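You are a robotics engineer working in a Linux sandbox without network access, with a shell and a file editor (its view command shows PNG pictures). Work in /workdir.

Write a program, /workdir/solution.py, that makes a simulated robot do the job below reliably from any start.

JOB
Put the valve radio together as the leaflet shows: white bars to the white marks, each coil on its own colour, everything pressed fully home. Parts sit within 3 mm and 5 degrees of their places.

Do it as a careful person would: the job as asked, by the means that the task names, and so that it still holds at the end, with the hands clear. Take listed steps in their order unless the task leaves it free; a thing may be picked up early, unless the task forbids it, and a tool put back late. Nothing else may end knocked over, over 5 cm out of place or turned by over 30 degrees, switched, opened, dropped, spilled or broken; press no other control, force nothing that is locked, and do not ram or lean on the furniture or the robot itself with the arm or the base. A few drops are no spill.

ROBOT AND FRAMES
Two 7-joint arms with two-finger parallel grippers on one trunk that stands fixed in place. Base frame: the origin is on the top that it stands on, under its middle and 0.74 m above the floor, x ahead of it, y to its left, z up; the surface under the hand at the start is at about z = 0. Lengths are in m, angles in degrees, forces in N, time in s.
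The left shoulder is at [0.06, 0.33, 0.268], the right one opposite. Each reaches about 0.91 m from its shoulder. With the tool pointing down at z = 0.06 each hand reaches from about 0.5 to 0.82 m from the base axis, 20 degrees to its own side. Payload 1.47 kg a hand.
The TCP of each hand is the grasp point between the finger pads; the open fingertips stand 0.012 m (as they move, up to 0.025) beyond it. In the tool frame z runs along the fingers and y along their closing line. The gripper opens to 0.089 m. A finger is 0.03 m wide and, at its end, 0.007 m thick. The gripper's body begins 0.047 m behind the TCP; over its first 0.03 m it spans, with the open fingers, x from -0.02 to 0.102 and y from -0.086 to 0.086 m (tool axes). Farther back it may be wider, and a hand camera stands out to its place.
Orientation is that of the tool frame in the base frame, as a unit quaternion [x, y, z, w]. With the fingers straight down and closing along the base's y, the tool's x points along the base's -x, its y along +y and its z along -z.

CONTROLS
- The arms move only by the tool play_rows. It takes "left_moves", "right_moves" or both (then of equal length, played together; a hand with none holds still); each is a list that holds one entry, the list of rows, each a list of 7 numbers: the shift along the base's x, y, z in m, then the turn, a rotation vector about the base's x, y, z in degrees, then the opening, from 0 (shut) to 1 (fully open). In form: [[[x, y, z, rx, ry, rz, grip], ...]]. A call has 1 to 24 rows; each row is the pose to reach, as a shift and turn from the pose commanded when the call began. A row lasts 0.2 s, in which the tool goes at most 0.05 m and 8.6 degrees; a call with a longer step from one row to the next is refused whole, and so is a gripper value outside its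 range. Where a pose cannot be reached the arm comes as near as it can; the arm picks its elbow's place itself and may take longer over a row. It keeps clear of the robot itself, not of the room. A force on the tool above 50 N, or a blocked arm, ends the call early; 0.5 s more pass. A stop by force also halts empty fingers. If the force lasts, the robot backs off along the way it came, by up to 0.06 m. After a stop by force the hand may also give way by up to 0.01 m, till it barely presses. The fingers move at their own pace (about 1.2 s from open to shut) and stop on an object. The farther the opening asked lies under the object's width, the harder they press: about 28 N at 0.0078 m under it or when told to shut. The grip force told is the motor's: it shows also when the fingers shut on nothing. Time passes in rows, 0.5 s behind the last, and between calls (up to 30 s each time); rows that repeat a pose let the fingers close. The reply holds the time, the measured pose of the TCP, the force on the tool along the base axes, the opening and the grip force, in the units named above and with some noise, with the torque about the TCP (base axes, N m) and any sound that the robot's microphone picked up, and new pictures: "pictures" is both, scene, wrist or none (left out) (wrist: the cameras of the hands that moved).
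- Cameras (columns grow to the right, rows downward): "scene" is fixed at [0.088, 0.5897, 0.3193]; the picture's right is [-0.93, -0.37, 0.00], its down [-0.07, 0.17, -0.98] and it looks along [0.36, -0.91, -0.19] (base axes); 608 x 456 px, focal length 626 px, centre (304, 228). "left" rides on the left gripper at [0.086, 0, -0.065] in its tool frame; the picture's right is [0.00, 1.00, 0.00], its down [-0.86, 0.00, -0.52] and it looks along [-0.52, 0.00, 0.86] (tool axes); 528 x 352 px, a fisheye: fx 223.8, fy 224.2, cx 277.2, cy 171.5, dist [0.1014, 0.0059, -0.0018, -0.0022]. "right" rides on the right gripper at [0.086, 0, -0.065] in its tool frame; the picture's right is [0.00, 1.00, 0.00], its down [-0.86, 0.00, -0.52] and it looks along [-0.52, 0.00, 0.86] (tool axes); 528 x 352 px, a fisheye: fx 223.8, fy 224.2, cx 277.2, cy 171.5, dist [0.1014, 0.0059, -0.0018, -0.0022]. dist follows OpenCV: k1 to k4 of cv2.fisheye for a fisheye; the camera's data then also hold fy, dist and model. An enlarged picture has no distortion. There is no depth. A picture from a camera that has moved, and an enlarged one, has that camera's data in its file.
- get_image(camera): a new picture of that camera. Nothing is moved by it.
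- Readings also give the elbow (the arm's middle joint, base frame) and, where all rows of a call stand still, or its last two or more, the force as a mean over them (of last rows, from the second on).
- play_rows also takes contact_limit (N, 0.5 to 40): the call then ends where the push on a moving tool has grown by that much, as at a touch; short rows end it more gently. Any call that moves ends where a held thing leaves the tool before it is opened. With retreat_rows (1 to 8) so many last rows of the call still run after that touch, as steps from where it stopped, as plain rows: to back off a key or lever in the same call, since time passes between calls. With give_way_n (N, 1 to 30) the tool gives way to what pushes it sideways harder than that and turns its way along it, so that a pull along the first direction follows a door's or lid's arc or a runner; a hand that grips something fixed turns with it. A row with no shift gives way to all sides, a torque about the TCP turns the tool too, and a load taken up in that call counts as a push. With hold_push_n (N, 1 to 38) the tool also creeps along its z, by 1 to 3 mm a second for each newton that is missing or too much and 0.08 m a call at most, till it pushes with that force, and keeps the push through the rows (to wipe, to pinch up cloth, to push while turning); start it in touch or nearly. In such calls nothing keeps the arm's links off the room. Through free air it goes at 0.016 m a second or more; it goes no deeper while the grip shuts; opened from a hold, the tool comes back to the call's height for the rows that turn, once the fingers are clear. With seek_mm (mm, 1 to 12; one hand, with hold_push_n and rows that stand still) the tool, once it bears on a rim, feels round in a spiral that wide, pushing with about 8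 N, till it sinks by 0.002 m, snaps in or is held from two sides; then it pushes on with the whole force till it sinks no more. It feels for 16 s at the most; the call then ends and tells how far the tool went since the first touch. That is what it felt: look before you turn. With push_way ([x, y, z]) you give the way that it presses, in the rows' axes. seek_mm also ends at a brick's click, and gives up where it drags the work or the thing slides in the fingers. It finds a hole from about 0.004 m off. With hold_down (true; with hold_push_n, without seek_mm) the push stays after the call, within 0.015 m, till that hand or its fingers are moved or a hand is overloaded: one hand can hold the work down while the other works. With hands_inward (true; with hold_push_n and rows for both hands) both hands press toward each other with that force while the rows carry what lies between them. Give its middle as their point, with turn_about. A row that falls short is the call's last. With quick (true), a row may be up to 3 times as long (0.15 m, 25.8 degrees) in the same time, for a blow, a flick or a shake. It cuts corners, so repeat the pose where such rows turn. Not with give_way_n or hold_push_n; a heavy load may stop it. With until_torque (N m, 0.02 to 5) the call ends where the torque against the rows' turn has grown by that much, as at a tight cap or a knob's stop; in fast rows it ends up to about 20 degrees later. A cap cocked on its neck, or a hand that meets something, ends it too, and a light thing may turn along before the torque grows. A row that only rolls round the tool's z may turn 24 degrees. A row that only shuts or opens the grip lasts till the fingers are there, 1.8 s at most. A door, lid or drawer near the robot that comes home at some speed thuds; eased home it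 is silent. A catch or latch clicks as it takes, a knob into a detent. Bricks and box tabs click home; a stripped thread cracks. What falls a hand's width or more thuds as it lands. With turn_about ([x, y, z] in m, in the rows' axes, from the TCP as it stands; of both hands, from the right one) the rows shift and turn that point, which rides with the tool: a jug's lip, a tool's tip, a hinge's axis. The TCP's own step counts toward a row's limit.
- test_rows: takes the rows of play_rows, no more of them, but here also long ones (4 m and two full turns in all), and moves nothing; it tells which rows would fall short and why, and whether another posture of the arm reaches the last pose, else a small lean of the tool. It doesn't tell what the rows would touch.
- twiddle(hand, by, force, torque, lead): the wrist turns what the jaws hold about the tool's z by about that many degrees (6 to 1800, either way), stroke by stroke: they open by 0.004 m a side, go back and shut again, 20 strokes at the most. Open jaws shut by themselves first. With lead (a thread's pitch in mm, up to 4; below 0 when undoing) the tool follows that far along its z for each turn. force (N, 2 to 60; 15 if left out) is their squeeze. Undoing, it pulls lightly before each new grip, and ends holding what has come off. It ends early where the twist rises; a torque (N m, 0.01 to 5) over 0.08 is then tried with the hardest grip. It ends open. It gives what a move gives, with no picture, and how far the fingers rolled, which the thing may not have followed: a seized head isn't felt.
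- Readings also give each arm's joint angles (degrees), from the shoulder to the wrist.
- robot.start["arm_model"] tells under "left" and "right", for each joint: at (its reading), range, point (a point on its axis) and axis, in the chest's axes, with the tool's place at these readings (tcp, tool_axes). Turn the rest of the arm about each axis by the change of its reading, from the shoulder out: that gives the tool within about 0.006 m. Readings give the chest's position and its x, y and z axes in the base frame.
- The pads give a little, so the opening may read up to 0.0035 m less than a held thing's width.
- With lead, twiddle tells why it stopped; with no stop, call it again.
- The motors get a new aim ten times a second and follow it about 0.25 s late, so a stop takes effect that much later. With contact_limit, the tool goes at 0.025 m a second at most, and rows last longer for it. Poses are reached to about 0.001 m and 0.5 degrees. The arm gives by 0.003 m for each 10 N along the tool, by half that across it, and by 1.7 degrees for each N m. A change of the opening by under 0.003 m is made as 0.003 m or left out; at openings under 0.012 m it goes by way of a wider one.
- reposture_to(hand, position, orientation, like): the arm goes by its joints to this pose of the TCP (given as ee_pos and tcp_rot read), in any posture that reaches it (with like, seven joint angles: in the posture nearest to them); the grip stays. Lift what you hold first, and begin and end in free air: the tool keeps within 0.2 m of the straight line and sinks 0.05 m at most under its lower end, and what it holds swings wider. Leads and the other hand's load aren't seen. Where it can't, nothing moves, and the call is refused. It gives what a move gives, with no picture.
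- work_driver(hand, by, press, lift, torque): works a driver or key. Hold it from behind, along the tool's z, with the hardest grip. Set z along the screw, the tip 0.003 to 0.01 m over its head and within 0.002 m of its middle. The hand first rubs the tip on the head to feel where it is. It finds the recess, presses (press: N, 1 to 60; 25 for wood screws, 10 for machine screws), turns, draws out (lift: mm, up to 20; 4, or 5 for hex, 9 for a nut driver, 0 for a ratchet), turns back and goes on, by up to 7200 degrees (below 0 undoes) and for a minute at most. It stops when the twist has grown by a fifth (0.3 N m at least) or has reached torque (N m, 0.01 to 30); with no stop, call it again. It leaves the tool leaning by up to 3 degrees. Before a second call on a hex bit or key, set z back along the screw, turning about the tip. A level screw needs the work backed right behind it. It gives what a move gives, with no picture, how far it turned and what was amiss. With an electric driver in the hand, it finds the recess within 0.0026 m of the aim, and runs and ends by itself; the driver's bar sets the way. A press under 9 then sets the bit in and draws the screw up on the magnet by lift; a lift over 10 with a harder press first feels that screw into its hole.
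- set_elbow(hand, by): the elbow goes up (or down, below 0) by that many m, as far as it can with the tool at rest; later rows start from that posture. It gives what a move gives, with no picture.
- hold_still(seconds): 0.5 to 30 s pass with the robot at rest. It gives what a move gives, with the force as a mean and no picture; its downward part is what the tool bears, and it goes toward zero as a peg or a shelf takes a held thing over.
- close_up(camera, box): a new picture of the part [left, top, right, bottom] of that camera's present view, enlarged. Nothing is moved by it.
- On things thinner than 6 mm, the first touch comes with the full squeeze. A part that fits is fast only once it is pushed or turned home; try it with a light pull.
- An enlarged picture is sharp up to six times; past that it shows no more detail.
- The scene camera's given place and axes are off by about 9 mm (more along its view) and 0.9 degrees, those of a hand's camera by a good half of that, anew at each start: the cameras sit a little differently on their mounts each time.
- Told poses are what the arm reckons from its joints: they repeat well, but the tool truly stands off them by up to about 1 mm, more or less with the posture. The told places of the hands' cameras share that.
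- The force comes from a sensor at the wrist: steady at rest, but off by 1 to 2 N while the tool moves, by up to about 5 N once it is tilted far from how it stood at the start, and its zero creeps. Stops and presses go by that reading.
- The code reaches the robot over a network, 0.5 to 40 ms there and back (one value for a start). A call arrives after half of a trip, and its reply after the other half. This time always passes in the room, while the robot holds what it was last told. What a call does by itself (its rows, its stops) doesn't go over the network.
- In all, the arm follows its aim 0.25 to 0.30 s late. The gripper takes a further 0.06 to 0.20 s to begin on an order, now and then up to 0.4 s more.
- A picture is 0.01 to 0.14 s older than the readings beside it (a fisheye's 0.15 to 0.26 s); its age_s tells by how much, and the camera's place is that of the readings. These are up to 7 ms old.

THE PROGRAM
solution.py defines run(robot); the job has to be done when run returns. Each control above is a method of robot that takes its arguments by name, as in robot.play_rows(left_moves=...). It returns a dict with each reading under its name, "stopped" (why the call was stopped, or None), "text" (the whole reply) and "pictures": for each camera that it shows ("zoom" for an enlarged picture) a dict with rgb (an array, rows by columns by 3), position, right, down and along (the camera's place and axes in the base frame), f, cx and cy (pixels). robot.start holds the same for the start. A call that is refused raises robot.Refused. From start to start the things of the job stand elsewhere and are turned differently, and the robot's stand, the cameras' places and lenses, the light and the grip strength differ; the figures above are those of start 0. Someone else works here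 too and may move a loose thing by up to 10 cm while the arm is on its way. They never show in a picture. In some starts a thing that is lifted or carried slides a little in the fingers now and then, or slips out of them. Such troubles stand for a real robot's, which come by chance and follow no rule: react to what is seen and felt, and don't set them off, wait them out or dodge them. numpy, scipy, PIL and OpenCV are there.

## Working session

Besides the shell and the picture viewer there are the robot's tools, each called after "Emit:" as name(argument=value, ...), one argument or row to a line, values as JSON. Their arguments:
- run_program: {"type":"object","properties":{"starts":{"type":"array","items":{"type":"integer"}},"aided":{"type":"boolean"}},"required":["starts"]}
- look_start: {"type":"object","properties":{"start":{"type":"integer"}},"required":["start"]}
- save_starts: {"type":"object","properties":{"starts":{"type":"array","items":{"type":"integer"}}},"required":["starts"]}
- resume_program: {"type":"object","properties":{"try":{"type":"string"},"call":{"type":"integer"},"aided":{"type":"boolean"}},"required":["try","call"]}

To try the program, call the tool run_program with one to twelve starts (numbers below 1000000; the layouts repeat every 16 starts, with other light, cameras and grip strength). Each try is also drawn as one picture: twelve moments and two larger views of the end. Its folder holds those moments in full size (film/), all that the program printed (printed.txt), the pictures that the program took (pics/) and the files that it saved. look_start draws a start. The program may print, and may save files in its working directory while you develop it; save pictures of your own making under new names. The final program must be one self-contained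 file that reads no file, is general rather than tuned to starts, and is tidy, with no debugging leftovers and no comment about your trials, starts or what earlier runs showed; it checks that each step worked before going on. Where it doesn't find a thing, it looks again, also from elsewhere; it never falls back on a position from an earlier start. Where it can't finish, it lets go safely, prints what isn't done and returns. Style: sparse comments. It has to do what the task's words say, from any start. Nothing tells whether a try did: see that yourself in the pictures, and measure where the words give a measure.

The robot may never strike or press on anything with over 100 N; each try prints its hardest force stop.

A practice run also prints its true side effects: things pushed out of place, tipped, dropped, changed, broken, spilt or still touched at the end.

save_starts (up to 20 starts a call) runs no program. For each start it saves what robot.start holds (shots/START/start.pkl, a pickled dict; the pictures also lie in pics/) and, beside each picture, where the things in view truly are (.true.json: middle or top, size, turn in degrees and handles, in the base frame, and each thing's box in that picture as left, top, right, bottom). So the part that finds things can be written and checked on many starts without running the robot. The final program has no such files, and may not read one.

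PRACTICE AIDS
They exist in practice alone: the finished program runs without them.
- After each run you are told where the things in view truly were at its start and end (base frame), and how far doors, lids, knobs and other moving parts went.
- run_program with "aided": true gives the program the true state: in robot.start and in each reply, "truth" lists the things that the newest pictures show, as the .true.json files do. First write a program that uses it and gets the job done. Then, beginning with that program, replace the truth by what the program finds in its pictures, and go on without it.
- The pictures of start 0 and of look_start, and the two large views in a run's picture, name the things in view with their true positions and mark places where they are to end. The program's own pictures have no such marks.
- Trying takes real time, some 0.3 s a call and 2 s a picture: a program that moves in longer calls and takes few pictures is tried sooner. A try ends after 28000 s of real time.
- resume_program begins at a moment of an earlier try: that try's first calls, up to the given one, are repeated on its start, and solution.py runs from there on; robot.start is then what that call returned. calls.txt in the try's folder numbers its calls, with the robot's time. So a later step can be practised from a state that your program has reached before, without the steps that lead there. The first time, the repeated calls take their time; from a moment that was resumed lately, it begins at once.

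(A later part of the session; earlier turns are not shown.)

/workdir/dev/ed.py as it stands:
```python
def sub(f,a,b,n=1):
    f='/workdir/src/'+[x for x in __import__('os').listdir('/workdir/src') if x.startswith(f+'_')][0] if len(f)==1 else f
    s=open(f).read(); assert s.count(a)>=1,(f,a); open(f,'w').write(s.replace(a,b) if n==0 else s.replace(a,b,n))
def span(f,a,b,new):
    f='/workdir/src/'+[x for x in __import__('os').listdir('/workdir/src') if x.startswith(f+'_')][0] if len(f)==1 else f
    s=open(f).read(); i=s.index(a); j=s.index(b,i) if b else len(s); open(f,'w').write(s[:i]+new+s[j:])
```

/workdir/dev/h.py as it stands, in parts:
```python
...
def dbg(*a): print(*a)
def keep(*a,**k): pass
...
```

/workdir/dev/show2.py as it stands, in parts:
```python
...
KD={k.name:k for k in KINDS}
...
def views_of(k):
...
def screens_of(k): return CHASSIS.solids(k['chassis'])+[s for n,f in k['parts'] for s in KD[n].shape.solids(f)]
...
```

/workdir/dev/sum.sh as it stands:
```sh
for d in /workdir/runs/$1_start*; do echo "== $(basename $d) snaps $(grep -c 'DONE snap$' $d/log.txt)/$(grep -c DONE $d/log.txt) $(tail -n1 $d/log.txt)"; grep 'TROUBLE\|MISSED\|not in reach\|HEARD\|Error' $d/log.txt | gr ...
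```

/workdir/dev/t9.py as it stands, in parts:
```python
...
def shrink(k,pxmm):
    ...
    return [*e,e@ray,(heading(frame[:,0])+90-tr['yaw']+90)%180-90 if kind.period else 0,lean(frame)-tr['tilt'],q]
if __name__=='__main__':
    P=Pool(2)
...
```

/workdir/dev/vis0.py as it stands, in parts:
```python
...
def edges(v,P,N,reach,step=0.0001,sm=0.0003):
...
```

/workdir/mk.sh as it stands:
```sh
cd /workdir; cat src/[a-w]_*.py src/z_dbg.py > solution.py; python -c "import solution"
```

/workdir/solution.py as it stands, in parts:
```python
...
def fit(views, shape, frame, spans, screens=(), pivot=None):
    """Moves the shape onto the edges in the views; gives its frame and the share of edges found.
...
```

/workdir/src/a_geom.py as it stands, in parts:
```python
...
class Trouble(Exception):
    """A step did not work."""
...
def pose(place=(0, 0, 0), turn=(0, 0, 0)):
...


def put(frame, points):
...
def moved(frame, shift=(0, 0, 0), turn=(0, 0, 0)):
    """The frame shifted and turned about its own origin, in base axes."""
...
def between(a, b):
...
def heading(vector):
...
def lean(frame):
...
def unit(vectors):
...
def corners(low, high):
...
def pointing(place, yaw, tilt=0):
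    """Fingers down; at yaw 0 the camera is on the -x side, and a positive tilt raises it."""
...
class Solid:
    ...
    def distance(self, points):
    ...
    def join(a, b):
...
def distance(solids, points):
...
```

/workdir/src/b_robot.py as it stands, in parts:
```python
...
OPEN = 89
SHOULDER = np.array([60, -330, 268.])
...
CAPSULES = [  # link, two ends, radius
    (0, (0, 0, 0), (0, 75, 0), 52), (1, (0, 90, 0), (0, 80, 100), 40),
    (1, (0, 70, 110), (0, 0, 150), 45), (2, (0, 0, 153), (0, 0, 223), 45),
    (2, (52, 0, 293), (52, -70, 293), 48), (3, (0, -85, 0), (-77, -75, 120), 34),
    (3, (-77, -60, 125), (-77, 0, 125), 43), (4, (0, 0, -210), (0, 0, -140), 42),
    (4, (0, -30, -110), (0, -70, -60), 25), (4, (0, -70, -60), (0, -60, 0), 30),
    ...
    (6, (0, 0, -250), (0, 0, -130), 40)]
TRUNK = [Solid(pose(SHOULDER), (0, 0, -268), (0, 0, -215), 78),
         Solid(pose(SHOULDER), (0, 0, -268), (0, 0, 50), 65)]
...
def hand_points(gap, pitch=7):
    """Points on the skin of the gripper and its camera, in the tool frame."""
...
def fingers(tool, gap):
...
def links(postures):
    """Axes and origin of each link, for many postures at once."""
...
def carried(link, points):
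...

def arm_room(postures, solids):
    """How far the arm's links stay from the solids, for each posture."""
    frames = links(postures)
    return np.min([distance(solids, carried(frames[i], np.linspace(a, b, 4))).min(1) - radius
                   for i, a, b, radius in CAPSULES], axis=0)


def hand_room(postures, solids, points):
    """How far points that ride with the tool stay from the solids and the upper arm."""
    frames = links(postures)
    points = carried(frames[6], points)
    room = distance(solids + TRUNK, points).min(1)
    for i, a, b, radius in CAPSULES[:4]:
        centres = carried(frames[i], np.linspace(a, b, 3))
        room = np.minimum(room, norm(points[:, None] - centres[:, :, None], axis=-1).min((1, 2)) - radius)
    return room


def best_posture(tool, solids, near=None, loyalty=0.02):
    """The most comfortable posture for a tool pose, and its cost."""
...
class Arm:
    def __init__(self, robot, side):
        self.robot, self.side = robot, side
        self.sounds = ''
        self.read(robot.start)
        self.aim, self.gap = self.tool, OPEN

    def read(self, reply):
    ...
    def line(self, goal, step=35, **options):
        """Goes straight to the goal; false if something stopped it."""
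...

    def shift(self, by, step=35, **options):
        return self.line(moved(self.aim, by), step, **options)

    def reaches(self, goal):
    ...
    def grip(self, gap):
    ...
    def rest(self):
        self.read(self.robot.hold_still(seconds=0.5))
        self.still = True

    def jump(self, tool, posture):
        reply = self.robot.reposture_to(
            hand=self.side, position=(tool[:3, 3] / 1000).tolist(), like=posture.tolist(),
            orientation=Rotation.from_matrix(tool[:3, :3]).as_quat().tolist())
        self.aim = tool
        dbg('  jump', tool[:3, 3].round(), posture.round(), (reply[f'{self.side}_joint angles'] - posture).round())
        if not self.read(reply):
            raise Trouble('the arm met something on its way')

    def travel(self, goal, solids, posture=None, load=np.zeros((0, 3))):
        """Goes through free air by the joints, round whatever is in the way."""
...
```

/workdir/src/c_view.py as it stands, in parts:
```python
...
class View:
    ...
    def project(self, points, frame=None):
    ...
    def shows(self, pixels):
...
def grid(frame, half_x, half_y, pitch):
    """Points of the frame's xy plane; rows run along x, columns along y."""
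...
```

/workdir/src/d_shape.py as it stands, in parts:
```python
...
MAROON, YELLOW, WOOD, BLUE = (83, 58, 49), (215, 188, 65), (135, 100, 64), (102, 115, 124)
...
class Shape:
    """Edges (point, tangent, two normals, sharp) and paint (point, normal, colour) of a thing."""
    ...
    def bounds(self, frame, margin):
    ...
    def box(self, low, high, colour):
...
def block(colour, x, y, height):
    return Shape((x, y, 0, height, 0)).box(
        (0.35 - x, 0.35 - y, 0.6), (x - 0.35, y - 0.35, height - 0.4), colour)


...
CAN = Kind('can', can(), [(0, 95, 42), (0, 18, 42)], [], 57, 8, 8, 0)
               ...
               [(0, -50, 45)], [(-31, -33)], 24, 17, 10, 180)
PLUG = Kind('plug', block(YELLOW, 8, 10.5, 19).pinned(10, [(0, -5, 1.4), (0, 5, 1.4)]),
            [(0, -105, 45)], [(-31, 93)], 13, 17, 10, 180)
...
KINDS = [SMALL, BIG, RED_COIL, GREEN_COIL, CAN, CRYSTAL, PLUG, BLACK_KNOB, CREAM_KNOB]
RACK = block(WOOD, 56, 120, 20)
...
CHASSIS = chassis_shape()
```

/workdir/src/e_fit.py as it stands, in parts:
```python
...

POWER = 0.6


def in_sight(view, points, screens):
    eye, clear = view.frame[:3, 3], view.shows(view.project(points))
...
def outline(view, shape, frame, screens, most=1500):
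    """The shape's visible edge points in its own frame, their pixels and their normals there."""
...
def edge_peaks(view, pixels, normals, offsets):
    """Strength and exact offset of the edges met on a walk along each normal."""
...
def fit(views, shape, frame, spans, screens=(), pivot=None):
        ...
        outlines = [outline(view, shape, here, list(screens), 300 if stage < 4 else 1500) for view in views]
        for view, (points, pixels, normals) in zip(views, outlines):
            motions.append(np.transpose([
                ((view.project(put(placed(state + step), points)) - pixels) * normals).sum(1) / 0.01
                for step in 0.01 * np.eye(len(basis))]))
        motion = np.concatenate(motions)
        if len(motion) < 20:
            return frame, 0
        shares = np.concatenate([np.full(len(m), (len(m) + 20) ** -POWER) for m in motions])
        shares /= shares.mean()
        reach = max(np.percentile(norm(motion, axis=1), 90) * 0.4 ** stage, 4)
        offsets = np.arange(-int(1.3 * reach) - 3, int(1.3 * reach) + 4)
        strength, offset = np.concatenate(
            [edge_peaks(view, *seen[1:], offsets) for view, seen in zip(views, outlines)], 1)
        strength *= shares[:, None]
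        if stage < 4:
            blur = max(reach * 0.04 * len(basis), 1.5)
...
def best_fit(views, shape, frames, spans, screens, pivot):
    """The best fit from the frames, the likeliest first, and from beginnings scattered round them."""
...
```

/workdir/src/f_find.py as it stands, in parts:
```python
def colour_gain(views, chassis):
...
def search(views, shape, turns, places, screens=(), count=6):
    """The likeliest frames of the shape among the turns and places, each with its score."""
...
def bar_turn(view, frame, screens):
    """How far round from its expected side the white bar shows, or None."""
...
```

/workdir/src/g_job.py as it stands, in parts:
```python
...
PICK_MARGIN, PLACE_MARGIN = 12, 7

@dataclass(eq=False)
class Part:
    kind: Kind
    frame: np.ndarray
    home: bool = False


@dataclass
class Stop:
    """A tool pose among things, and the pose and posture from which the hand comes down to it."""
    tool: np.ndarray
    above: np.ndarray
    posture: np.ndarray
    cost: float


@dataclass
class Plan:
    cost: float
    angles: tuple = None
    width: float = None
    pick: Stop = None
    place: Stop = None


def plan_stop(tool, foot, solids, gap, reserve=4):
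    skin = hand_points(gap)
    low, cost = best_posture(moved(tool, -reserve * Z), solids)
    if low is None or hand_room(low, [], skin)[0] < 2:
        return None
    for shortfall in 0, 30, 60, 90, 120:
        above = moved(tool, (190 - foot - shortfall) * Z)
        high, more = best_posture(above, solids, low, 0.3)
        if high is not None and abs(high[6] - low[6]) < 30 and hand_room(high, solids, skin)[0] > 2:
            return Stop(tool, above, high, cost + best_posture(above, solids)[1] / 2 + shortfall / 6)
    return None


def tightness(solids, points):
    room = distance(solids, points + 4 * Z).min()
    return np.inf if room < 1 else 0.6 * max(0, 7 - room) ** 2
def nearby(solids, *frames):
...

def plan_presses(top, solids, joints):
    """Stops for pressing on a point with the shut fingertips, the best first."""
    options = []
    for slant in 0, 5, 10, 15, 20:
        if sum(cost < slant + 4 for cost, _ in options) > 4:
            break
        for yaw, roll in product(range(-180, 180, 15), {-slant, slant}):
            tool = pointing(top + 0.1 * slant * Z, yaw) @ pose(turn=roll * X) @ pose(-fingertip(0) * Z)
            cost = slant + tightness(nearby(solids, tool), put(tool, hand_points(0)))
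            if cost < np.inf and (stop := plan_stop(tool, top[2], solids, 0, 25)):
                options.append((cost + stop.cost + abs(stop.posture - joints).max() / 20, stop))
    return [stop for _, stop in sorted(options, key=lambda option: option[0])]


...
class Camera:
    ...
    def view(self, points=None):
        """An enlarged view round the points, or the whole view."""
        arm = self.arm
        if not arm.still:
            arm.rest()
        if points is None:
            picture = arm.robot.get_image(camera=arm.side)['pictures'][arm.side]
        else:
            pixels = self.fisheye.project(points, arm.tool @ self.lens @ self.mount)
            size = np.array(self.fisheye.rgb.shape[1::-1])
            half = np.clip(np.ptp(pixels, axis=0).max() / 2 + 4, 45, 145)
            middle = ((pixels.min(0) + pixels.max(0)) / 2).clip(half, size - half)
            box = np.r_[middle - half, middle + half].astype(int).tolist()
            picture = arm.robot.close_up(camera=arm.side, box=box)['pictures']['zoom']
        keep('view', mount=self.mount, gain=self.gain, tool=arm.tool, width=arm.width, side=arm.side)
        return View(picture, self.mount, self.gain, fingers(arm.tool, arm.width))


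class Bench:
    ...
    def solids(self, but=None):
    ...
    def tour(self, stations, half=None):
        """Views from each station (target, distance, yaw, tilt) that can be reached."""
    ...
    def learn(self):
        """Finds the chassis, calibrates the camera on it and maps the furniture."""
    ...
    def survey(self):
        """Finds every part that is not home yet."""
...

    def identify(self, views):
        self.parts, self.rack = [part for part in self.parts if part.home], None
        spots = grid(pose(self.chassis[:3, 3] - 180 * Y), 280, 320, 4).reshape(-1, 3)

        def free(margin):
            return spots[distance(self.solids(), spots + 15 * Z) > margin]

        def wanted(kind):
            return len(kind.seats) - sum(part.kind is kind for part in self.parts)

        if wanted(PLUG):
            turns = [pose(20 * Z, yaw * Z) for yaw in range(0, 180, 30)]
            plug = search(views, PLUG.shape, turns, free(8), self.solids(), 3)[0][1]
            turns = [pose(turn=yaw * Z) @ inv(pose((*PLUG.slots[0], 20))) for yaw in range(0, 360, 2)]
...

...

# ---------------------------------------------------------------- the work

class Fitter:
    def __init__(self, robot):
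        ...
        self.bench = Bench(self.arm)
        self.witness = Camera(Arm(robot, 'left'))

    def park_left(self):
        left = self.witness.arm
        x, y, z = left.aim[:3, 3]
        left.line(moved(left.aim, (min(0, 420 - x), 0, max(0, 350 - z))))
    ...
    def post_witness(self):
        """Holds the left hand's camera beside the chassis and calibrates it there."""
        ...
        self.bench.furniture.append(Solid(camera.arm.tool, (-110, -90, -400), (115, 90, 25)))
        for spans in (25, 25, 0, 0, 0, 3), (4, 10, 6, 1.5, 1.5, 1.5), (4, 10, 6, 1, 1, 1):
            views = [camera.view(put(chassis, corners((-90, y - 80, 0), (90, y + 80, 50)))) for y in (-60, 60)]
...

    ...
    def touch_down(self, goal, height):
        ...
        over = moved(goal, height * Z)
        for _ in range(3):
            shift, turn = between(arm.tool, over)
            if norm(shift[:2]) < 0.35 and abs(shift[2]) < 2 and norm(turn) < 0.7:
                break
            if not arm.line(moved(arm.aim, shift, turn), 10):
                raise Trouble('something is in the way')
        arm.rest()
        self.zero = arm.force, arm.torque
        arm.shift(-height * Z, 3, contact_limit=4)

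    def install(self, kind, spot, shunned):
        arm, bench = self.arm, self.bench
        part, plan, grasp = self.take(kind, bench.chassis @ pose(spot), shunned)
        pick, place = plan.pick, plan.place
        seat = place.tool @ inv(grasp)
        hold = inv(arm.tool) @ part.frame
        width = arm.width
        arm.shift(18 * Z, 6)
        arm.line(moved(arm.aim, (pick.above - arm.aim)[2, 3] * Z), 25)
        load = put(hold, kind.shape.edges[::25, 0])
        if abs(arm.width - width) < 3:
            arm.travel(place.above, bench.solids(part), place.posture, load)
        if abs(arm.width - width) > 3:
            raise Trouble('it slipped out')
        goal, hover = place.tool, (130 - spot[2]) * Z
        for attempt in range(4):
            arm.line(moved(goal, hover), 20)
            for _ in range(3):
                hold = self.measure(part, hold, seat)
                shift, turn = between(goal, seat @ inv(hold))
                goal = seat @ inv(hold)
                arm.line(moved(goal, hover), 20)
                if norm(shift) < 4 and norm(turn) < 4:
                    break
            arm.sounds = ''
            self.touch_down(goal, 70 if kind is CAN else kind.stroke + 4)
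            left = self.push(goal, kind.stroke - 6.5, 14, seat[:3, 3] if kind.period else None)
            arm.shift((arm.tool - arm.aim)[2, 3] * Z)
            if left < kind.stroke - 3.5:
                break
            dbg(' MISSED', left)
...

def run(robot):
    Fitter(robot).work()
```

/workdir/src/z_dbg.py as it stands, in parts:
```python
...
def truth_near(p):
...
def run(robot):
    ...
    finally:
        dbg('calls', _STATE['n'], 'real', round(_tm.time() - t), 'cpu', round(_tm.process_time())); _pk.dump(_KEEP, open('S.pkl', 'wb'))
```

```bash
cd /workdir && python dev/t9.py plug,crystal "[(0.,3),(0.,2.3),(.5,2.3)]" 2>&1 | tail; cat > /tmp/a.py <<'E'
exec(open('dev/t9.py').read().split("if __name__")[0])
POWER=0.
for name,dims in ('plug',[7.65,10.15,.6,18.6]),('crystal',[5.65,10.15,.6,28.6]):
    K=[k for k in R if k['kind']==name]; kind=KD[name]; rows=[]
    for k in K:
        POWER=.6; S=nearby(screens_of(k),k['frame'])
        f,q=best_fit(shrink(k,3),kind.shape,[k['tool']@k['hold']],(3,1.5,5,3,6,4),S,k['tool']@pose(kind.depth*Z))
        v=views_of(k)[0]; pts,px,nr=outline(v,kind.shape,f,S); st,of=edge_peaks(v,px,nr,np.arange(-7,8)); j=st.argmax(1); o=of[np.arange(len(j)),j]; s=st.max(1)
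        sc=v.picture['f']/norm(v.frame[:3,3]-f[:3,3]); out=np.sign(((px-v.project(put(f,kind.shape.height/2*Z)))*nr).sum(1)); o=o*out/sc
        eye=put(inv(f),v.frame[:3,3]); r=[]
        for m in (pts[:,2]>1)&(pts[:,2]<dims[3]-.3), abs(pts[:,2]-.6)<.01, (pts[:,2]>dims[3]-.01)&(pts[:,:2]@eye[:2]<0),(pts[:,2]>dims[3]-.01)&(pts[:,:2]@eye[:2]>0):
            m=m&(s>.4); r.append(np.median(o[m]) if m.any() else np.nan)
        print(name,k['txt'],eye.round(),np.array(r),round(sc,1))
E
python /tmp/a.py
```

```text
(0.0, 3)
  plug 9 rms [0.64 0.56 0.58 0.87 0.52 1.18] ray 0.44 maxxy 1.3 q 0.59 0.69 5
  crystal 9 rms [0.52 0.39 0.31 0.54 0.44 0.95] ray 0.4 maxxy 1.3 q 0.73 0.8 6
(0.0, 2.3)
  plug 9 rms [0.33 0.57 0.32 0.46 0.66 0.8 ] ray 0.0 maxxy 1.1 q 0.59 0.71 6
  crystal 9 rms [0.39 0.39 0.29 0.43 0.34 0.8 ] ray 0.32 maxxy 0.8 q 0.76 0.8 6
(0.5, 2.3)
  plug 9 rms [0.34 0.58 0.33 0.45 0.67 0.68] ray -0.01 maxxy 1.1 q 0.58 0.7 5
  crystal 9 rms [0.39 0.39 0.29 0.42 0.36 0.79] ray 0.31 maxxy 0.8 q 0.74 0.79 6
plug 32:9 [88.  5. 83.] [-0.21  0.04 -0.41 -0.1 ] 5.0
plug 33:9 [107.   1.  89.] [-0.01  0.   -0.29 -0.15] 4.8
plug 34:9 [106.   2.  82.] [-0.16 -0.28 -0.22 -0.16] 4.7
plug 35:9 [  -1. -122.   39.] [-0.1  -0.02 -0.07 -0.1 ] 4.0
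plug 40:10 [93.  4. 96.] [-0.15 -0.16 -0.21 -0.15] 5.0
plug 41:9 [100.  -1.  92.] [-0.18  0.07 -0.54 -0.19] 4.9
plug 41:10 [98. -1. 94.] [-0.2  -0.19 -0.38 -0.18] 4.9
plug 43:10 [  -1. -115.   36.] [-0.23  0.13 -0.39 -0.09] 4.0
plug 46:9 [  -1. -116.   33.] [-0.08  0.1  -0.22 -0.09] 4.1
crystal 32:8 [ 81.   5. 102.] [-0.14 -0.11 -0.56 -0.12] 4.8
crystal 33:8 [104.   1. 102.] [-0.17 -0.05 -0.13  1.28] 4.4
crystal 34:8 [104.   1.  97.] [-0.08 -0.3   0.   -0.15] 4.3
crystal 35:8 [-88.   1. 109.] [-0.09 -0.21 -0.32  0.  ] 4.8
crystal 37:8 [100.  -1.  68.] [-0.09  0.13 -0.23  0.13] 4.2
crystal 40:9 [ 87.   4. 113.] [-0.11 -0.03 -0.3  -0.13] 4.9
crystal 41:8 [ 91.  -1. 112.] [-0.17 -0.15 -0.35 -0.11] 4.7
crystal 43:9 [-85.   2. 104.] [-0.16 -0.08 -0.27  0.02] 4.7
crystal 46:8 [-89.   2. 103.] [-0.13 -0.05 -0.29  0.01] 4.7
```

```bash
cd /workdir && cat > /tmp/e.py <<'E'
exec(open('dev/ed.py').read())
sub('d',"""    return Shape((x, y, 0, height, 0)).box(
        (0.35 - x, 0.35 - y, 0.6), (x - 0.35, y - 0.35, height - 0.4), colour)""","""    return Shape((x, y, 0, height, 0)).box((0.5 - x, 0.5 - y, 0.6), (x - 0.5, y - 0.5, height - 0.6), colour)""")
E
python /tmp/e.py; python dev/t9.py plug,crystal "[(0.,99),(.5,99),(0.,3)]" 2>&1 | tail
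```

```text
(0.0, 99)
  plug 9 rms [0.37 0.92 0.36 0.86 0.68 1.65] ray -0.26 maxxy 2.3 q 0.57 0.71 6
  crystal 9 rms [0.52 0.38 0.3  0.53 0.28 1.03] ray 0.38 maxxy 1.2 q 0.77 0.81 6
(0.5, 99)
  plug 9 rms [0.34 0.9  0.3  0.81 0.63 1.57] ray -0.25 maxxy 2.2 q 0.56 0.69 6
  crystal 9 rms [0.47 0.38 0.3  0.49 0.33 0.52] ray 0.37 maxxy 1.0 q 0.76 0.79 6
(0.0, 3)
  plug 9 rms [0.29 0.85 0.32 0.75 0.87 1.37] ray -0.31 maxxy 2.0 q 0.54 0.71 5
  crystal 9 rms [0.49 0.39 0.25 0.47 0.44 0.95] ray 0.31 maxxy 1.2 q 0.78 0.81 5
```

```bash
cd /workdir && cat > /tmp/e.py <<'E'
exec(open('dev/ed.py').read())
sub('d',"block(YELLOW, 8, 10.5, 19)","block(YELLOW, 8.15, 10.5, 19)")
sub('e',"POWER = 0.6\n\n\n","")
sub('e',"** -POWER","** -0.5")
E
python /tmp/e.py; python dev/t9.py plug "[(.5,99)]" 2>&1 | tail -1; awk '/^crystal plan/{p=1} /^plug plan/{p=0} p' runs/018_start41/log.txt | tail -5; awk '/^green coil plan/{p=1} /^can plan/{p=0} p' runs/018_start34/log.txt | tail -5; grep -h "locate.*\(valve\|coil\) \[" runs/018*/log.txt | sed 's/.* bar \([^ ]*\) .*/\1/' | sort | uniq -c | tr '\n' ' '; grep -h "\(valve\|coil\) plan" runs/018*/log.txt | awk '{print $4}' | sort -n | uniq -c | tr '\n' ' '; python - <<'E'
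import glob,re,collections
D=collections.defaultdict(list)
for f in sorted(glob.glob('/workdir/runs/018*/log.txt')):
    L=open(f).read().split('\n'); last=None
    for i,l in enumerate(L):
        if ' plan ' in l: kind=l.split(' plan')[0]
        if 'HEARD' in l and 'push' in L[i-1] and 'push' in L[i+1]:
            a=[float(x) for x in re.findall(r'-?\d+\.?\d*',L[i-1])]; b=[float(x) for x in re.findall(r'-?\d+\.?\d*',L[i+1])]
            D[kind].append(f'{a[5]:.0f}>{b[5]:.0f}N@{b[2]:.1f}')
print()
for k,v in D.items(): print(k,' '.join(v[:14]))
E
```

```text
  plug 9 rms [0.29 0.8  0.34 0.7  0.52 1.36] ray -0.18 maxxy 1.8 q 0.59 0.69 5
   push [1.42 0.72 4.88] [-1.4 -2.7 15.2] 0
   push [1.82 0.52 4.28] [-1.9 -1.7 18.4] 0
  HEARD 468 snap
   push [ 0.82 -0.58  0.98] [ 0.7 -2.1 14.8] 0
 DONE snap
   push [0.09 0.69 4.89] [-2.9 -0.9 15.9] 0
   push [-0.31  0.59  4.29] [-2.6 -1.2 17.5] 0
  HEARD 330 snap
   push [-0.51  0.49  1.09] [-1.2 -0.8 14.9] 0
 DONE snap
     16 -0.5       8 -1.0       2 -1.5      16 0.0      13 0.5       6 1.0       4 1.5       2 2.0      43 None       1 -150       1 -140       1 -120       2 -110       1 -100       2 -70       1 -60      28 -40       2 -30       5 0       4 10       6 20       1 30       2 40       1 90       1 100       1 120 
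small valve 15>12N@-0.4 16>13N@-0.2 16>12N@0.2 15>12N@0.5 16>13N@0.4 15>11N@0.3 16>13N@0.2 16>13N@0.2 17>15N@-0.2 17>13N@-0.1 15>11N@-0.1 16>12N@0.4 14>11N@0.6 17>14N@0.4
big valve 16>12N@-0.1 16>12N@0.6 16>13N@0.1 17>14N@0.0 16>14N@0.4 15>12N@0.1 14>11N@-0.3 16>13N@-0.1 16>12N@0.1 17>13N@-0.5
red coil 15>13N@-0.3 16>13N@0.3 19>16N@0.2 18>14N@-0.0 21>17N@1.0 20>16N@0.2 21>17N@0.5 26>22N@-0.1
green coil 21>16N@-0.2 28>24N@0.2 18>15N@1.1 23>19N@-0.0 14>14N@0.6 24>20N@0.2 21>17N@-0.1 21>16N@0.1 19>15N@1.0 24>18N@-0.1
can 23>27N@-0.8 22>27N@-0.6 14>18N@-0.3 21>26N@-0.1 20>24N@-0.1 16>20N@-0.1 22>28N@-0.6 21>24N@-0.4 19>23N@0.3 14>17N@0.1 16>20N@0.1 18>22N@0.0 17>21N@-0.5 10>11N@-0.4
crystal 8>10N@0.6 22>19N@0.2 11>8N@0.5 8>8N@0.1 18>15N@1.3 26>23N@0.1 21>16N@-0.1 18>15N@1.0 21>17N@0.2 22>18N@-0.6
black knob 17>19N@-0.9 25>27N@0.1 26>24N@-0.3 14>17N@-0.8 19>21N@0.1 25>27N@-0.5 26>29N@0.1 26>27N@-0.6 16>20N@-0.8 12>15N@-1.2
cream knob 15>16N@-0.6 27>26N@-0.8 19>21N@-0.3 9>13N@0.1 16>18N@-0.3 10>14N@-0.3 26>26N@-0.8 18>25N@-1.3 21>21N@-0.2 26>28N@0.1 19>20N@-0.3 14>16N@-0.6 20>21N@-0.7 15>16N@-0.8
plug 15>11N@1.1 9>10N@1.1 23>18N@0.2 9>9N@0.7 23>16N@-0.1 20>16N@0.2 22>16N@0.0 18>16N@-0.2
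```

```bash
cd /workdir && cp -r src /tmp/src_018 && cat > /tmp/e.py <<'E'
exec(open('dev/ed.py').read())
sub('b',"(0, 0, -215), 78)","(0, 0, -215), 82)")
span('b',"def arm_room(","def hand_room(",'''def arm_room(postures, solids):
    """How far the arm's links stay from the solids, and its wrist from the trunk, for each posture."""
    frames = links(postures)
    return np.min([distance(solids + TRUNK * (i > 3), carried(frames[i], np.linspace(a, b, 4))).min(1) - radius
                   for i, a, b, radius in CAPSULES], axis=0)


''')
sub('b',"""    def shift(self, by""",'''    def go(self, goal, step=35, **options):
        if not self.line(goal, step, **options):
            raise Trouble('the hand was stopped on its way')

    def rise(self, height):
        outward = unit((self.aim[:3, 3] - SHOULDER) * (1, 1, 0))
        for _ in range(4):
            self.shift(np.clip(height - self.aim[2, 3], 0, 24) * Z, 6)
            if self.shift(max(0, height - self.aim[2, 3]) * Z, 20):
                return
            self.shift(2 * outward)
        raise Trouble('the hand cannot rise')

    def holds(self):
        self.rest()
        return self.gap == 0 and self.width > 6

    def snapped(self):
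        return self.sounds.rfind('snap') > self.sounds.rfind('pop')

    def shift(self, by''')
sub('b',"""        self.read(self.robot.hold_still(seconds=0.5))
        self.still = True
""","""        if not self.still:
            self.read(self.robot.hold_still(seconds=0.5))
            self.still = True
""")
sub('g',"""        if not arm.still:
            arm.rest()
""","""        arm.rest()
""")
span('g',"@dataclass(eq=False)\nclass Part","def plan_presses(",'''@dataclass(eq=False)
class Part:
    kind: Kind
    frame: np.ndarray
    seated: bool = False


@dataclass
class Stop:
    """A tool pose among things, and the pose and posture from which the hand comes down to it."""
    tool: np.ndarray
    above: np.ndarray
    posture: np.ndarray
    cost: float


@dataclass
class Plan:
    cost: float
    grasp: np.ndarray = None  # the tool in the part's frame
    width: float = None
    pick: Stop = None
    place: Stop = None


def plan_stop(tool, foot, solids, gap, reserve=4):
    skin = hand_points(gap)
    low, cost = best_posture(moved(tool, -reserve * Z), solids)
    if low is None or (room := hand_room(low, [], skin)[0]) < 2:
        return None
    for shortfall in 0, 30, 60, 90, 120:
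        above = moved(tool, (190 - foot - shortfall) * Z)
        high = best_posture(above, solids, low, 0.3)[0]
        if high is not None and abs(high[6] - low[6]) < 30 and hand_room(high, solids, skin)[0] > 2:
            cost += best_posture(above, solids)[1] / 2 + shortfall / 6 + max(0, 12 - room) ** 2 / 4
            return Stop(tool, above, high, cost)
    return None


def tightness(solids, points):
    room = distance(solids, points + 4 * Z).min()
    return np.inf if room < 1 else 0.6 * max(0, 7 - room) ** 2


def nearby(solids, *frames):
    return [s for s in solids if s.distance(np.array(frames)[:, :3, 3]).min() < 170]


def plan_grasp(kind, frame, seat, solids, shunned):
    """The best way to take a part so that it can also be set down."""
    flat = kind.period == 180
    yaws = range(-180, 180, 90 if flat else 10)
    widths = {yaw: 2 * (kind.shape.radius + kind.shape.half[yaw % 180 == 0]) for yaw in yaws}
    ends, margins, near = (frame, seat), (PICK_MARGIN, PLACE_MARGIN), nearby(solids, frame, seat)

    @cache
    def grasp(yaw, tilt, aside):
        tool = pose(turn=yaw * Z) @ pointing((aside, 0, kind.hold), 0, tilt) @ pose(-kind.depth * Z)
        return moved(tool, max(0, 3 - put(tool, hand_points(widths[yaw]))[:, 2].min()) * Z)

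    @cache
    def cramp(end, *how):
        return tightness(near, put(ends[end] @ grasp(*how), hand_points(widths[how[0]] + margins[end])))

    @cache
    def stop(end, *how):
        return plan_stop(ends[end] @ grasp(*how), ends[end][2, 3], solids, widths[how[0]] + margins[end])

    @cache
    def effort(how):
        yaw, tilt, aside = how
        blind = kind.period == 360 and abs(yaw) > 40  # the camera would not see the bar
        tried = sum(30 / (1 + norm(between(other, grasp(*how))[1]) / 8) for other in shunned)
        return 0.4 * abs(tilt) + abs(aside) + 8 * blind + tried

    best = Plan(np.inf)
    for how in sorted(product(yaws, range(-40, 41, 5), {-7 * flat, 0, 7 * flat}), key=effort):
        for spin in range(0, 360, kind.period or 10):
            final, cost = ((how[0] + spin + 180) % 360 - 180, *how[1:]), effort(how)
            if cost >= best.cost:
                return best
            cost += cramp(0, *how) + cramp(1, *final)
            if cost < best.cost and (pick := stop(0, *how)) and (place := stop(1, *final)):
                cost += pick.cost + place.cost + abs(pick.posture[6] - place.posture[6]) / 100
                if cost < best.cost:
                    best = Plan(cost, grasp(*how), widths[how[0]], pick, place)
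                    best.info = f'plan {how} {final[0]} cost {best.cost:.0f} tight {cramp(0, *how):.0f} {cramp(1, *final):.0f} stops {pick.cost:.0f} {place.cost:.0f} lift {(pick.above - pick.tool)[2, 3]:.0f} {pick.posture.round()}'  # dbg
    return best


''')
span('g',"    def identify(","        if wanted(PLUG):",'''    def identify(self, views):
        self.parts = [part for part in self.parts if part.seated]
        spots = grid(pose(self.chassis[:3, 3] - 180 * Y), 280, 320, 4).reshape(-1, 3)

        def free(margin, but=None):
            return spots[distance(self.solids(but), spots + 15 * Z) > margin]

        def wanted(kind):
            return len(kind.seats) - sum(part.kind is kind for part in self.parts)

''')
span('g',"        if wanted(PLUG):","# ---------------------------------------------------------------- the work",'''        others = self.solids(RACK)
        racks = [] if self.rack is None else search(views, RACK, [self.rack], np.zeros((1, 3)), others, 1)
        if wanted(PLUG):
            turns = [pose(20 * Z, yaw * Z) for yaw in range(0, 180, 30)]
            plug = search(views, PLUG.shape, turns, free(8, RACK), others, 3)[0][1]
            turns = [pose(turn=yaw * Z) @ inv(pose((*PLUG.slots[0], 20))) for yaw in range(0, 360, 2)]
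            racks += search(views, RACK, turns, plug[None, :3, 3], others, 1)
        score, self.rack = max(racks, key=lambda rack: rack[0])
        dbg('rack', score, self.rack[:3, 3], heading(self.rack[:, 0]))
        for kind in sorted(filter(wanted, KINDS), key=lambda kind: not kind.slots):
            if kind.slots:
                found = [fit(views, kind.shape, self.rack @ pose((*slot, 20)), (3, 3, 0, 0, 0, 0),
                             RACK.solids(self.rack))[::-1] for slot in kind.slots]
            else:
                found = search(views, kind.shape, [pose()], free(10), self.solids())
            dbg(' found', kind.name, [(round(float(q), 2), f[:2, 3].round().tolist()) for q, f in found[:3]])
            self.parts += [Part(kind, frame) for score, frame in found if score > 0.3][:wanted(kind)]

    def locate(self, part, earlier=None):
        """Looks at a loose part again; an earlier view of it helps to tell its height."""
        shape, screens, upright = part.kind.shape, self.solids(part), pose(part.frame[:3, 3])
        reach, turn = 3 if earlier else 6, 4 * (part.kind.period == 180)
        view = self.camera.view(shape.bounds(part.frame, 2 * reach + 5))
        frame, quality = best_fit([view], shape, [part.frame], (reach, reach, 0, 0, 0, turn), screens, upright)
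        dbg(' locate', between(part.frame, frame)[0], frame[:3, 3], f'{heading(frame[:, 0]):.1f} q{quality:.2f}', truth_near(frame[:3, 3]))
        if quality < 0.35:
            raise Trouble('it is not where it was')
        if earlier:
            both, agreement = fit([earlier, view], shape, frame, (2, 2, 1.5, 0, 0, turn), screens, upright)
            dbg('  both', between(frame, both)[0], both[:3, 3], f'q{agreement:.2f}')
            if abs(both[2, 3] - frame[2, 3]) < 2.5 and agreement > 0.7 * quality:
                frame = both
            keep('locate', kind=part.kind.name, frame=frame)
        part.frame = frame
        return view

    def find_bar(self, part):
        """Looks at a keyed part from several sides until its white bar shows."""
        for side in 35, -35, 100, -100, 160, -160:
            for view in self.tour([(part.frame[:3, 3], 260, heading(part.frame[:, 0]) + side, -15)], 40):
                turn = bar_turn(view, part.frame, self.solids(part))
                dbg(' bar from', side, turn)
                if turn is not None:
                    part.frame = part.frame @ pose(turn=turn * (abs(turn) > 6) * Z)
                    return


''')
span('g',"        for spans in (25, 25","def run(",'''        for _ in range(3):
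            views = [camera.view(put(chassis, corners((-90, y - 80, 0), (90, y + 80, 50)))) for y in (-60, 60)]
            pivot = moved(views[0].frame, put(chassis, 40 * Z) - views[0].frame[:3, 3])
            seen, quality = best_fit(views, CHASSIS, [chassis], (12, 12, 14, 1, 1, 1.2), [], pivot)
            dbg('witness', quality)
            if quality > 0.45:
                camera.mount = inv(views[0].told) @ chassis @ inv(seen) @ views[0].frame
                camera.gain = colour_gain(views, seen)
                return

    def choose(self, kind, seat, shunned):
        plans = {part: plan_grasp(kind, part.frame, seat, self.bench.solids(part), shunned)
                 for part in self.bench.parts if part.kind is kind and not part.seated}
        if not plans:
            raise Trouble('it is not in sight')
        part, plan = min(plans.items(), key=lambda item: item[1].cost)
        if not plan.pick:
            raise Trouble('no grasp has room')
        dbg(kind.name, plan.info)
        return part, plan

    def approach(self, kind, seat, shunned):
        """Brings the open fingers just over a loose part of the kind; gives the part and the plan."""
        arm, bench, checked = self.arm, self.bench, []
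        for _ in range(8):
            part, plan = self.choose(kind, seat, shunned)
            arm.grip(plan.width + PICK_MARGIN)
            arm.travel(plan.pick.above, bench.solids(), plan.pick.posture)
            if not arm.reaches(moved(plan.pick.tool, -2 * Z)):
                dbg(' not in reach')
                shunned.append(plan.grasp)
                continue
            view = bench.locate(part)
            if norm(between(plan.pick.tool, part.frame @ plan.grasp)[0]) > 3:
                continue
            arm.go(moved(part.frame @ plan.grasp, (kind.shape.height - kind.hold + 30) * Z), 20)
            view = bench.locate(part, view)
            if kind.period < 360 or part in checked:
                return part, plan
            turn = bar_turn(view, part.frame, bench.solids(part))
            if turn is not None and abs(turn) < 6:
                return part, plan
            arm.rise(plan.pick.above[2, 3])
            bench.find_bar(part)
            checked.append(part)
        raise Trouble('the hand cannot get at it')

    def take(self, part, plan):
        arm = self.arm
        arm.go(part.frame @ plan.grasp, contact_limit=8)
        arm.grip(0)
        if not arm.holds() or abs(arm.width - plan.width) > 3.5:
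            arm.grip(plan.width + PICK_MARGIN)
            raise Trouble('the grasp missed')
        dbg(' gripped', arm.width, *between(part.frame @ plan.grasp, arm.tool))
        self.hold = inv(arm.tool) @ part.frame

    def carry(self, part, stop):
        arm = self.arm
        arm.rise(self.headroom)
        load = put(self.hold, part.kind.shape.edges[::25, 0])
        arm.travel(stop.above, self.bench.solids(part), stop.posture, load)
        self.headroom = stop.above[2, 3]

    def measure(self, part, seat):
        """Finds how the part sits in the fingers, from both hands' cameras."""
        arm, bench, kind = self.arm, self.bench, part.kind
        if not arm.holds():
            raise Trouble('it slipped out of the fingers')
        part.frame = arm.tool @ self.hold
        points = np.r_[kind.shape.bounds(part.frame, 8), put(seat, corners((-30, -30, 0), (30, 30, 0)))]
        views = [camera.view(points) for camera in (bench.camera, self.witness)]
        for view in views:
            view.screens = fingers(arm.tool, arm.width)
            seen, quality = fit([view], CHASSIS, bench.chassis, (3, 3, 0, 0, 0, 0), bench.solids(CHASSIS))
            if quality > 0.35:
                view.frame = bench.chassis @ inv(seen) @ view.frame
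            dbg(' chassis', between(bench.chassis, seen)[0][:2], f'q{quality:.2f}')
        frame, quality = best_fit(
            views, kind.shape, [moved(part.frame, -sag * Z) for sag in (0, 5, 10, 16)],
            (3, 1.5, 5, 3, 6, 4 * bool(kind.period)), bench.solids(part), arm.tool @ pose(kind.depth * Z))
        keep('hand', kind=kind.name, frame=frame, hold=self.hold, tool=arm.tool, width=arm.width, eyes=[v.frame for v in views], parts=[(p.kind.name, p.frame) for p in bench.parts if p is not part], chassis=bench.chassis)
        dbg(' in hand', *between(self.hold, inv(arm.tool) @ frame), f'q{quality:.2f} at', frame[:3, 3], f'{heading(frame[:, 0]):.1f}', truth_near(put(frame, 20 * Z)))
        if quality > 0.3:
            self.hold = inv(arm.tool) @ frame

    def touch_down(self, goal, height):
        """Settles exactly over the goal and comes down until something is felt."""
        arm = self.arm
        over = moved(goal, height * Z)
        for _ in range(3):
            shift, turn = between(arm.tool, over)
            if norm(shift[:2]) < 0.35 and abs(shift[2]) < 2 and norm(turn) < 0.7:
                break
            arm.go(moved(arm.aim, shift, turn), 10)
        arm.rest()
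        self.zero = arm.force, arm.torque
        arm.shift(-height * Z, 3, contact_limit=4)

    def push(self, goal, floor, limit, axis=None):
        """Presses down, yielding sideways and about the axis; gives the height left above the goal.

        It ends at the floor or at the force limit, which is eased once the part has snapped in."""
        arm, stalls, hardest = self.arm, 0, 17
        for _ in range(30):
            force, torque = arm.force - self.zero[0], arm.torque - self.zero[1]
            off = goal[:3, 3] - arm.tool[:3, 3]
            twist = 0 if axis is None else (torque - np.cross(axis - arm.tool[:3, 3], force))[2]
            dbg('   push', -off, force, round(twist))
            if arm.snapped():
                limit, stalls = min(limit, hardest + 8), 2
            hardest = max(hardest, force[2])
            stalls += force[2] > limit - 1.5
            if stalls > 2 or -off[2] < floor or norm(force) > 46:
                break
            shift = 0.2 * force + 0.3 * off
            shift[2] = -min(2, 0.25 * (limit - force[2]) + 0.1)
            if not arm.line(moved(arm.aim, shift, np.clip(twist / 250, -1, 1) * (abs(twist) > 35) * Z)):
                break
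        return arm.tool[2, 3] - goal[2, 3]

    def insert(self, part, seat):
        """Sets the held part far enough into the seat to stand by itself."""
        arm, kind = self.arm, part.kind
        hover = moved(seat, (130 - seat[2, 3]) * Z)
        pushing = kind.stroke - 6.5, 14, seat[:3, 3] if kind.period else None
        for attempt in range(5):
            for look in range(4):
                shift, turn = between(arm.aim, hover @ inv(self.hold))
                arm.go(hover @ inv(self.hold), 20)
                if look and norm(shift) < 4 and norm(turn) < 4:
                    break
                self.measure(part, seat)
            goal, arm.sounds = seat @ inv(self.hold), ''
            self.touch_down(goal, 70 if kind is CAN else kind.stroke + 6)
            left = self.push(goal, *pushing)
            if left > kind.stroke - 3.5 and attempt % 2:
                arm.ease()
                arm.line(arm.aim, hold_push_n=10, seek_mm=3, push_way=[0, 0, -1])
                arm.aim = arm.tool
                dbg(' SEEK', (arm.tool - goal)[:3, 3])
                left = self.push(moved(goal, (arm.tool - goal)[:3, 3] * (1, 1, 0)), *pushing)
            arm.ease()
            if not arm.holds():
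                raise Trouble('it slipped out of the fingers')
            if left < kind.stroke - 3.5 or arm.snapped():
                return
            dbg(' MISSED', left)
        raise Trouble('it does not go in')

    def put_back(self, part, stop, source):
        arm = self.arm
        try:
            self.carry(part, stop)
            self.insert(part, source)
        except Trouble:
            if arm.holds():
                arm.shift(-(arm.tool @ self.hold)[2, 3] * Z, contact_limit=3)

    def place(self, kind, seat, shunned):
        """Takes a loose part and stands it in the seat."""
        arm = self.arm
        part, plan = self.approach(kind, seat, shunned)
        source, seat, self.headroom = part.frame, plan.place.tool @ inv(plan.grasp), plan.pick.above[2, 3]
        shunned.append(plan.grasp)
        self.take(part, plan)
        try:
            self.carry(part, plan.place)
            self.insert(part, seat)
        except Trouble as trouble:
            dbg('trouble in hand:', trouble)
            if arm.holds():
                self.put_back(part, plan.pick, source)
            raise
        finally:
            arm.grip(plan.width + PLACE_MARGIN)
        part.frame, part.seated = seat, True

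    def press(self, part):
        """Presses a seated part home with the shut fingertips."""
        arm, bench = self.arm, self.bench
        top = put(part.frame, part.kind.shape.height * Z)
        arm.rise(self.headroom)
        for stop in plan_presses(top, bench.solids(part), arm.joints)[:9:3]:
            arm.grip(0)
            arm.travel(stop.above, bench.solids(), stop.posture)
            self.headroom = stop.above[2, 3]
            if not arm.reaches(moved(stop.tool, -14 * Z)):
                dbg(' press not in reach')
                continue
            self.touch_down(stop.tool, 14)
            left = self.push(stop.tool, -4, 44)
            arm.rise(self.headroom)
            dbg(' DONE' if abs(left) < 2.5 else ' ODD', round(left, 1), arm.sounds)
            if left < -3.5:
                part.seated = False
                raise Trouble('it did not stay in its seat')
            if left < (2.5 if arm.snapped() else 0.3):
                return
        raise Trouble('it does not go fully home')

    def complete(self, kind, seat):
        """Brings a part home, looking again and trying anew after a mishap; gives the last mishap."""
        bench, shunned, mishap = self.bench, [], None

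        def seated():
            return [p for p in bench.parts if p.seated and norm((p.frame - seat)[:3, 3]) < 1]

        for _ in range(6):
            try:
                if mishap:
                    self.arm.rise(self.headroom)
                    bench.survey()
                if not seated():
                    self.place(kind, seat, shunned)
                self.press(seated()[0])
                return None
            except (Trouble, self.arm.robot.Refused) as trouble:
                mishap = trouble
                dbg('TROUBLE', kind.name, trouble)
        return mishap

    def work(self):
        self.park_left()
        self.bench.learn()
        self.bench.survey()
        self.post_witness()
        failed = []
        for kind in KINDS:
            for spot in kind.seats:
                if spot[:2] in failed:
                    mishap = 'its coil is not home'
                else:
                    mishap = self.complete(kind, self.bench.chassis @ pose(spot))
                if mishap:
                    failed.append(spot[:2])
                    print(f'Not done: {kind.name} at {spot[:2]} on the chassis: {mishap}')
        self.arm.rise(self.headroom)


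''')
sub('g',"""        self.witness = Camera(Arm(robot, 'left'))
""","""        self.witness = Camera(Arm(robot, 'left'))
        self.hold = None  # the held part in the tool frame
        self.zero = None  # force and torque before the last touch
        self.headroom = 0  # the height at which the hand is clear of things
""")
sub('g',"""            if not arm.reaches(moved(plan.pick.tool, -2 * Z)):""","""            self.headroom = plan.pick.above[2, 3]
            if not arm.reaches(moved(plan.pick.tool, -2 * Z)):""")
sub('g',"source, seat, self.headroom = part.frame, plan.place.tool @ inv(plan.grasp), plan.pick.above[2, 3]","source, seat = part.frame, plan.place.tool @ inv(plan.grasp)")
# headroom lives in the arm
s=open('src/g_job.py').read()
import re
s=re.sub(r" *self\.headroom = .*\n","",s).replace("rise(self.headroom)","rise()").replace("rise(plan.pick.above[2, 3])","rise()")
open('src/g_job.py','w').write(s)
sub('b',"""    def rise(self, height):
        outward""",'''    def rise(self):
        """Goes straight up to the height at which the hand last travelled."""
        height, outward''')
sub('b',"height, outward = unit(","height, outward = self.clear_height, unit(")
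sub('b',"""        self.aim = tool
        dbg('  jump'""","""        self.aim, self.clear_height = tool, tool[2, 3]
        dbg('  jump'""")
sub('b',"self.aim, self.gap = self.tool, OPEN","self.aim, self.gap, self.clear_height = self.tool, OPEN, self.tool[2, 3]")
sub('z',"round(_tm.process_time()))","round(_tm.process_time()), 'MB', __import__('resource').getrusage(0).ru_maxrss // 1024)")
E
python /tmp/e.py && sh mk.sh && sed -i "s/grep -c 'DONE snap\$'/grep -c 'DONE .* snap\$'/; s/TROUBLE\\\\|/TROUBLE\\\\|ODD\\\\|SEEK\\\\|/" dev/sum.sh && cat dev/sum.sh && cat dev/t4.py dev/t3.py
```

```text
for d in /workdir/runs/$1_start*; do echo "== $(basename $d) snaps $(grep -c 'DONE .* snap$' $d/log.txt)/$(grep -c DONE $d/log.txt) $(tail -n1 $d/log.txt)"; grep 'TROUBLE\|ODD\|SEEK\|MISSED\|not in reach\|HEARD\|Error' $d/log.txt | grep -v 'HEARD [0-9]* snap$' | cut -c1-70 | tr '\n' ';'; echo; done | grep .
exec(open('dev/h.py').read())
import time
from multiprocessing import Pool
FO=pickle.load(open('dev/found.pkl','rb'))
def one(d):
    global dbg
    out=[]; dbg=lambda *a: out.append(' '.join(map(str,a)))
    F=FO[d]; B=Bench.__new__(Bench); B.chassis=F['C']; B.rack=F['rack']; o=pose(F['C'][:3,3]); wall=F['wall']-o[1,3]
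    B.furniture=[Solid(o,(-900,-900,-99),(900,900,0)),Solid(o,(-900,-2000,0),(900,wall+3,2000)),Solid(o,(400,-900,0),(900,900,2000)),Solid(F['L']@pose(turn=-2*Y),(-5,-214,-250),(303,214,4)),Solid(o,(-100,190,0),(400,900,110))]
    B.parts=[Part(k,f) for k in KINDS for f in ([F['rack']@pose((*s,20)) for s in k.slots] or F[k.name])]
    res=[]
    for k in KINDS:
        for s in k.seats:
            seat=B.chassis@pose(s); P={p:plan_grasp(k,p.frame,seat,B.solids(p),[]) for p in B.parts if p.kind is k and not p.home}
            p,pl=min(P.items(),key=lambda i:i[1].cost)
            if pl.pick:
                w=pl.info.split()[1:]
                if int(w[4])>10: res.append(f"{k.name[:3]} {w[0]}/{w[1]}/{w[2]} c{w[4]}"+f"[t{w[6]},{w[7]} s{w[9]},{w[10]} l{w[12]}]")
                st=plan_press(put(seat,np.max(k.shape.blocks,axis=0)[3]*Z),B.solids(p),pl.place.posture)
                if st.cost>8 or lean(st.tool)<178: res.append(f'press {k.name} {st.cost:.0f} {180-lean(st.tool):.0f}')
            else: res.append(k.name+' FAIL')
            p.frame,p.home=seat,True
    return d[-2:]+' '+' | '.join(res)
if __name__=='__main__':
    for r in Pool(2).map(one,SURV): print(r)
exec(open('dev/h.py').read())
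Xm=pickle.load(open('dev/ba.pkl','rb'))[0]; M=pose(Xm[:3]*1000,np.degrees(Xm[3:]))
S=pickle.load(open('runs/008_start0/S.pkl','rb')); ims=[]
KK=dict(v1=(SMALL,60),v2=(SMALL,60),v3=(SMALL,60),big=(BIG,73),red=(RED_COIL,60),green=(GREEN_COIL,60),can=(CAN,75),xtal=(CRYSTAL,41),plug=(PLUG,33),ck=(CREAM_KNOB,31),bk=(BLACK_KNOB,31))
for z in S:
    k,h=KK[z['tag'].split()[0]]; r=z['read']; T=pose(np.multiply(r['right_ee_pos'],1000),Rotation.from_quat(r['right_tcp_rot']).as_rotvec(degrees=True))
    v=View(z,M,1,fingers(T,r['right_width']*1000)); f=T@pose(h*Z,180*Y); o=[]
    for e in ([0]*6,[2,0,-3,0,0,0],[0,0,4,0,-4,0],[-2,0,2,0,6,0]):
        f2,q=fit([v],k.shape,T@pose(e[:3],e[3:])@inv(T)@f,(3,.7,4,.5,6,0),pivot=T@pose(12*Z)); d=inv(f)@f2
        o.append(f"{d[:3,3].round(1)} {between(pose(),d)[1][:2].round(1)} q{q:.2f}")
    print(z['tag'],*o,sep=' | ')
    if 'over' in z['tag'] and z['tag'][:2] not in('v2','v3','gr'): ims.append(draw(v,[(k.shape,f2)]))
mont(ims,'v/a.png',4,180)
```

```bash
cd /workdir && cat > /tmp/e.py <<'E'
exec(open('dev/ed.py').read())
sub('b',"""    def holds(self):""",'''    def ease(self):
        """Takes the push off without lifting."""
        self.shift((self.tool - self.aim)[2, 3] * Z)

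    def holds(self):''')
sub('g',"""            arm.grip(plan.width + PICK_MARGIN)
            raise Trouble('the grasp missed')""","""            arm.grip(max(arm.width, plan.width) + PICK_MARGIN)
            raise Trouble('the grasp missed')""")
sub('dev/t4.py',"not p.home","not p.seated"); sub('dev/t4.py',"p.home=","p.seated=")
span('dev/t4.py',"                w=pl.info","            else: res",'''                if pl.cost>18: res.append(k.name+pl.info[4:].split('lift')[0])
                st=plan_presses(put(seat,k.shape.height*Z),B.solids(p),pl.place.posture)[0]
                if st.cost>8 or lean(st.tool)<178: res.append(f'press {k.name} {st.cost:.0f} {180-lean(st.tool):.0f}')
''')
sub('dev/t4.py',"return d[-2:]+' '","return d[-2:]+f' {time.time()-t0:.0f}s '"); sub('dev/t4.py',"    res=[]","    res=[]; t0=time.time()")
E
python /tmp/e.py && sh mk.sh && timeout 570 python dev/t4.py
```

```text
(no output)
```

```bash
cd /workdir && timeout 570 python dev/t4.py; rm -f runs/01[4-6]_*/S.pkl
```

```text
17 11s 
19 19s small valve (0, 40, 0) 0 cost 33 tight 5 0 stops 5 4  | press plug 10 0 | press black knob 1 10 | press cream knob 1 15
16 9s 
20 10s 
21 15s plug (-180, -25, -7) 0 cost 26 tight 0 0 stops 1 6 
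22 7s 
23 6s 
24 11s 
25 9s 
26 11s 
27 20s small valve (90, -15, 0) 90 cost 50 tight 17 0 stops 18 0  | press plug 12 0 | press black knob 1 10 | press cream knob 1 15
29 8s 
30 18s small valve (80, -10, 0) 80 cost 45 tight 2 0 stops 31 0  | press plug 11 0 | press black knob 1 10 | press cream knob 1 15
31 8s 
```

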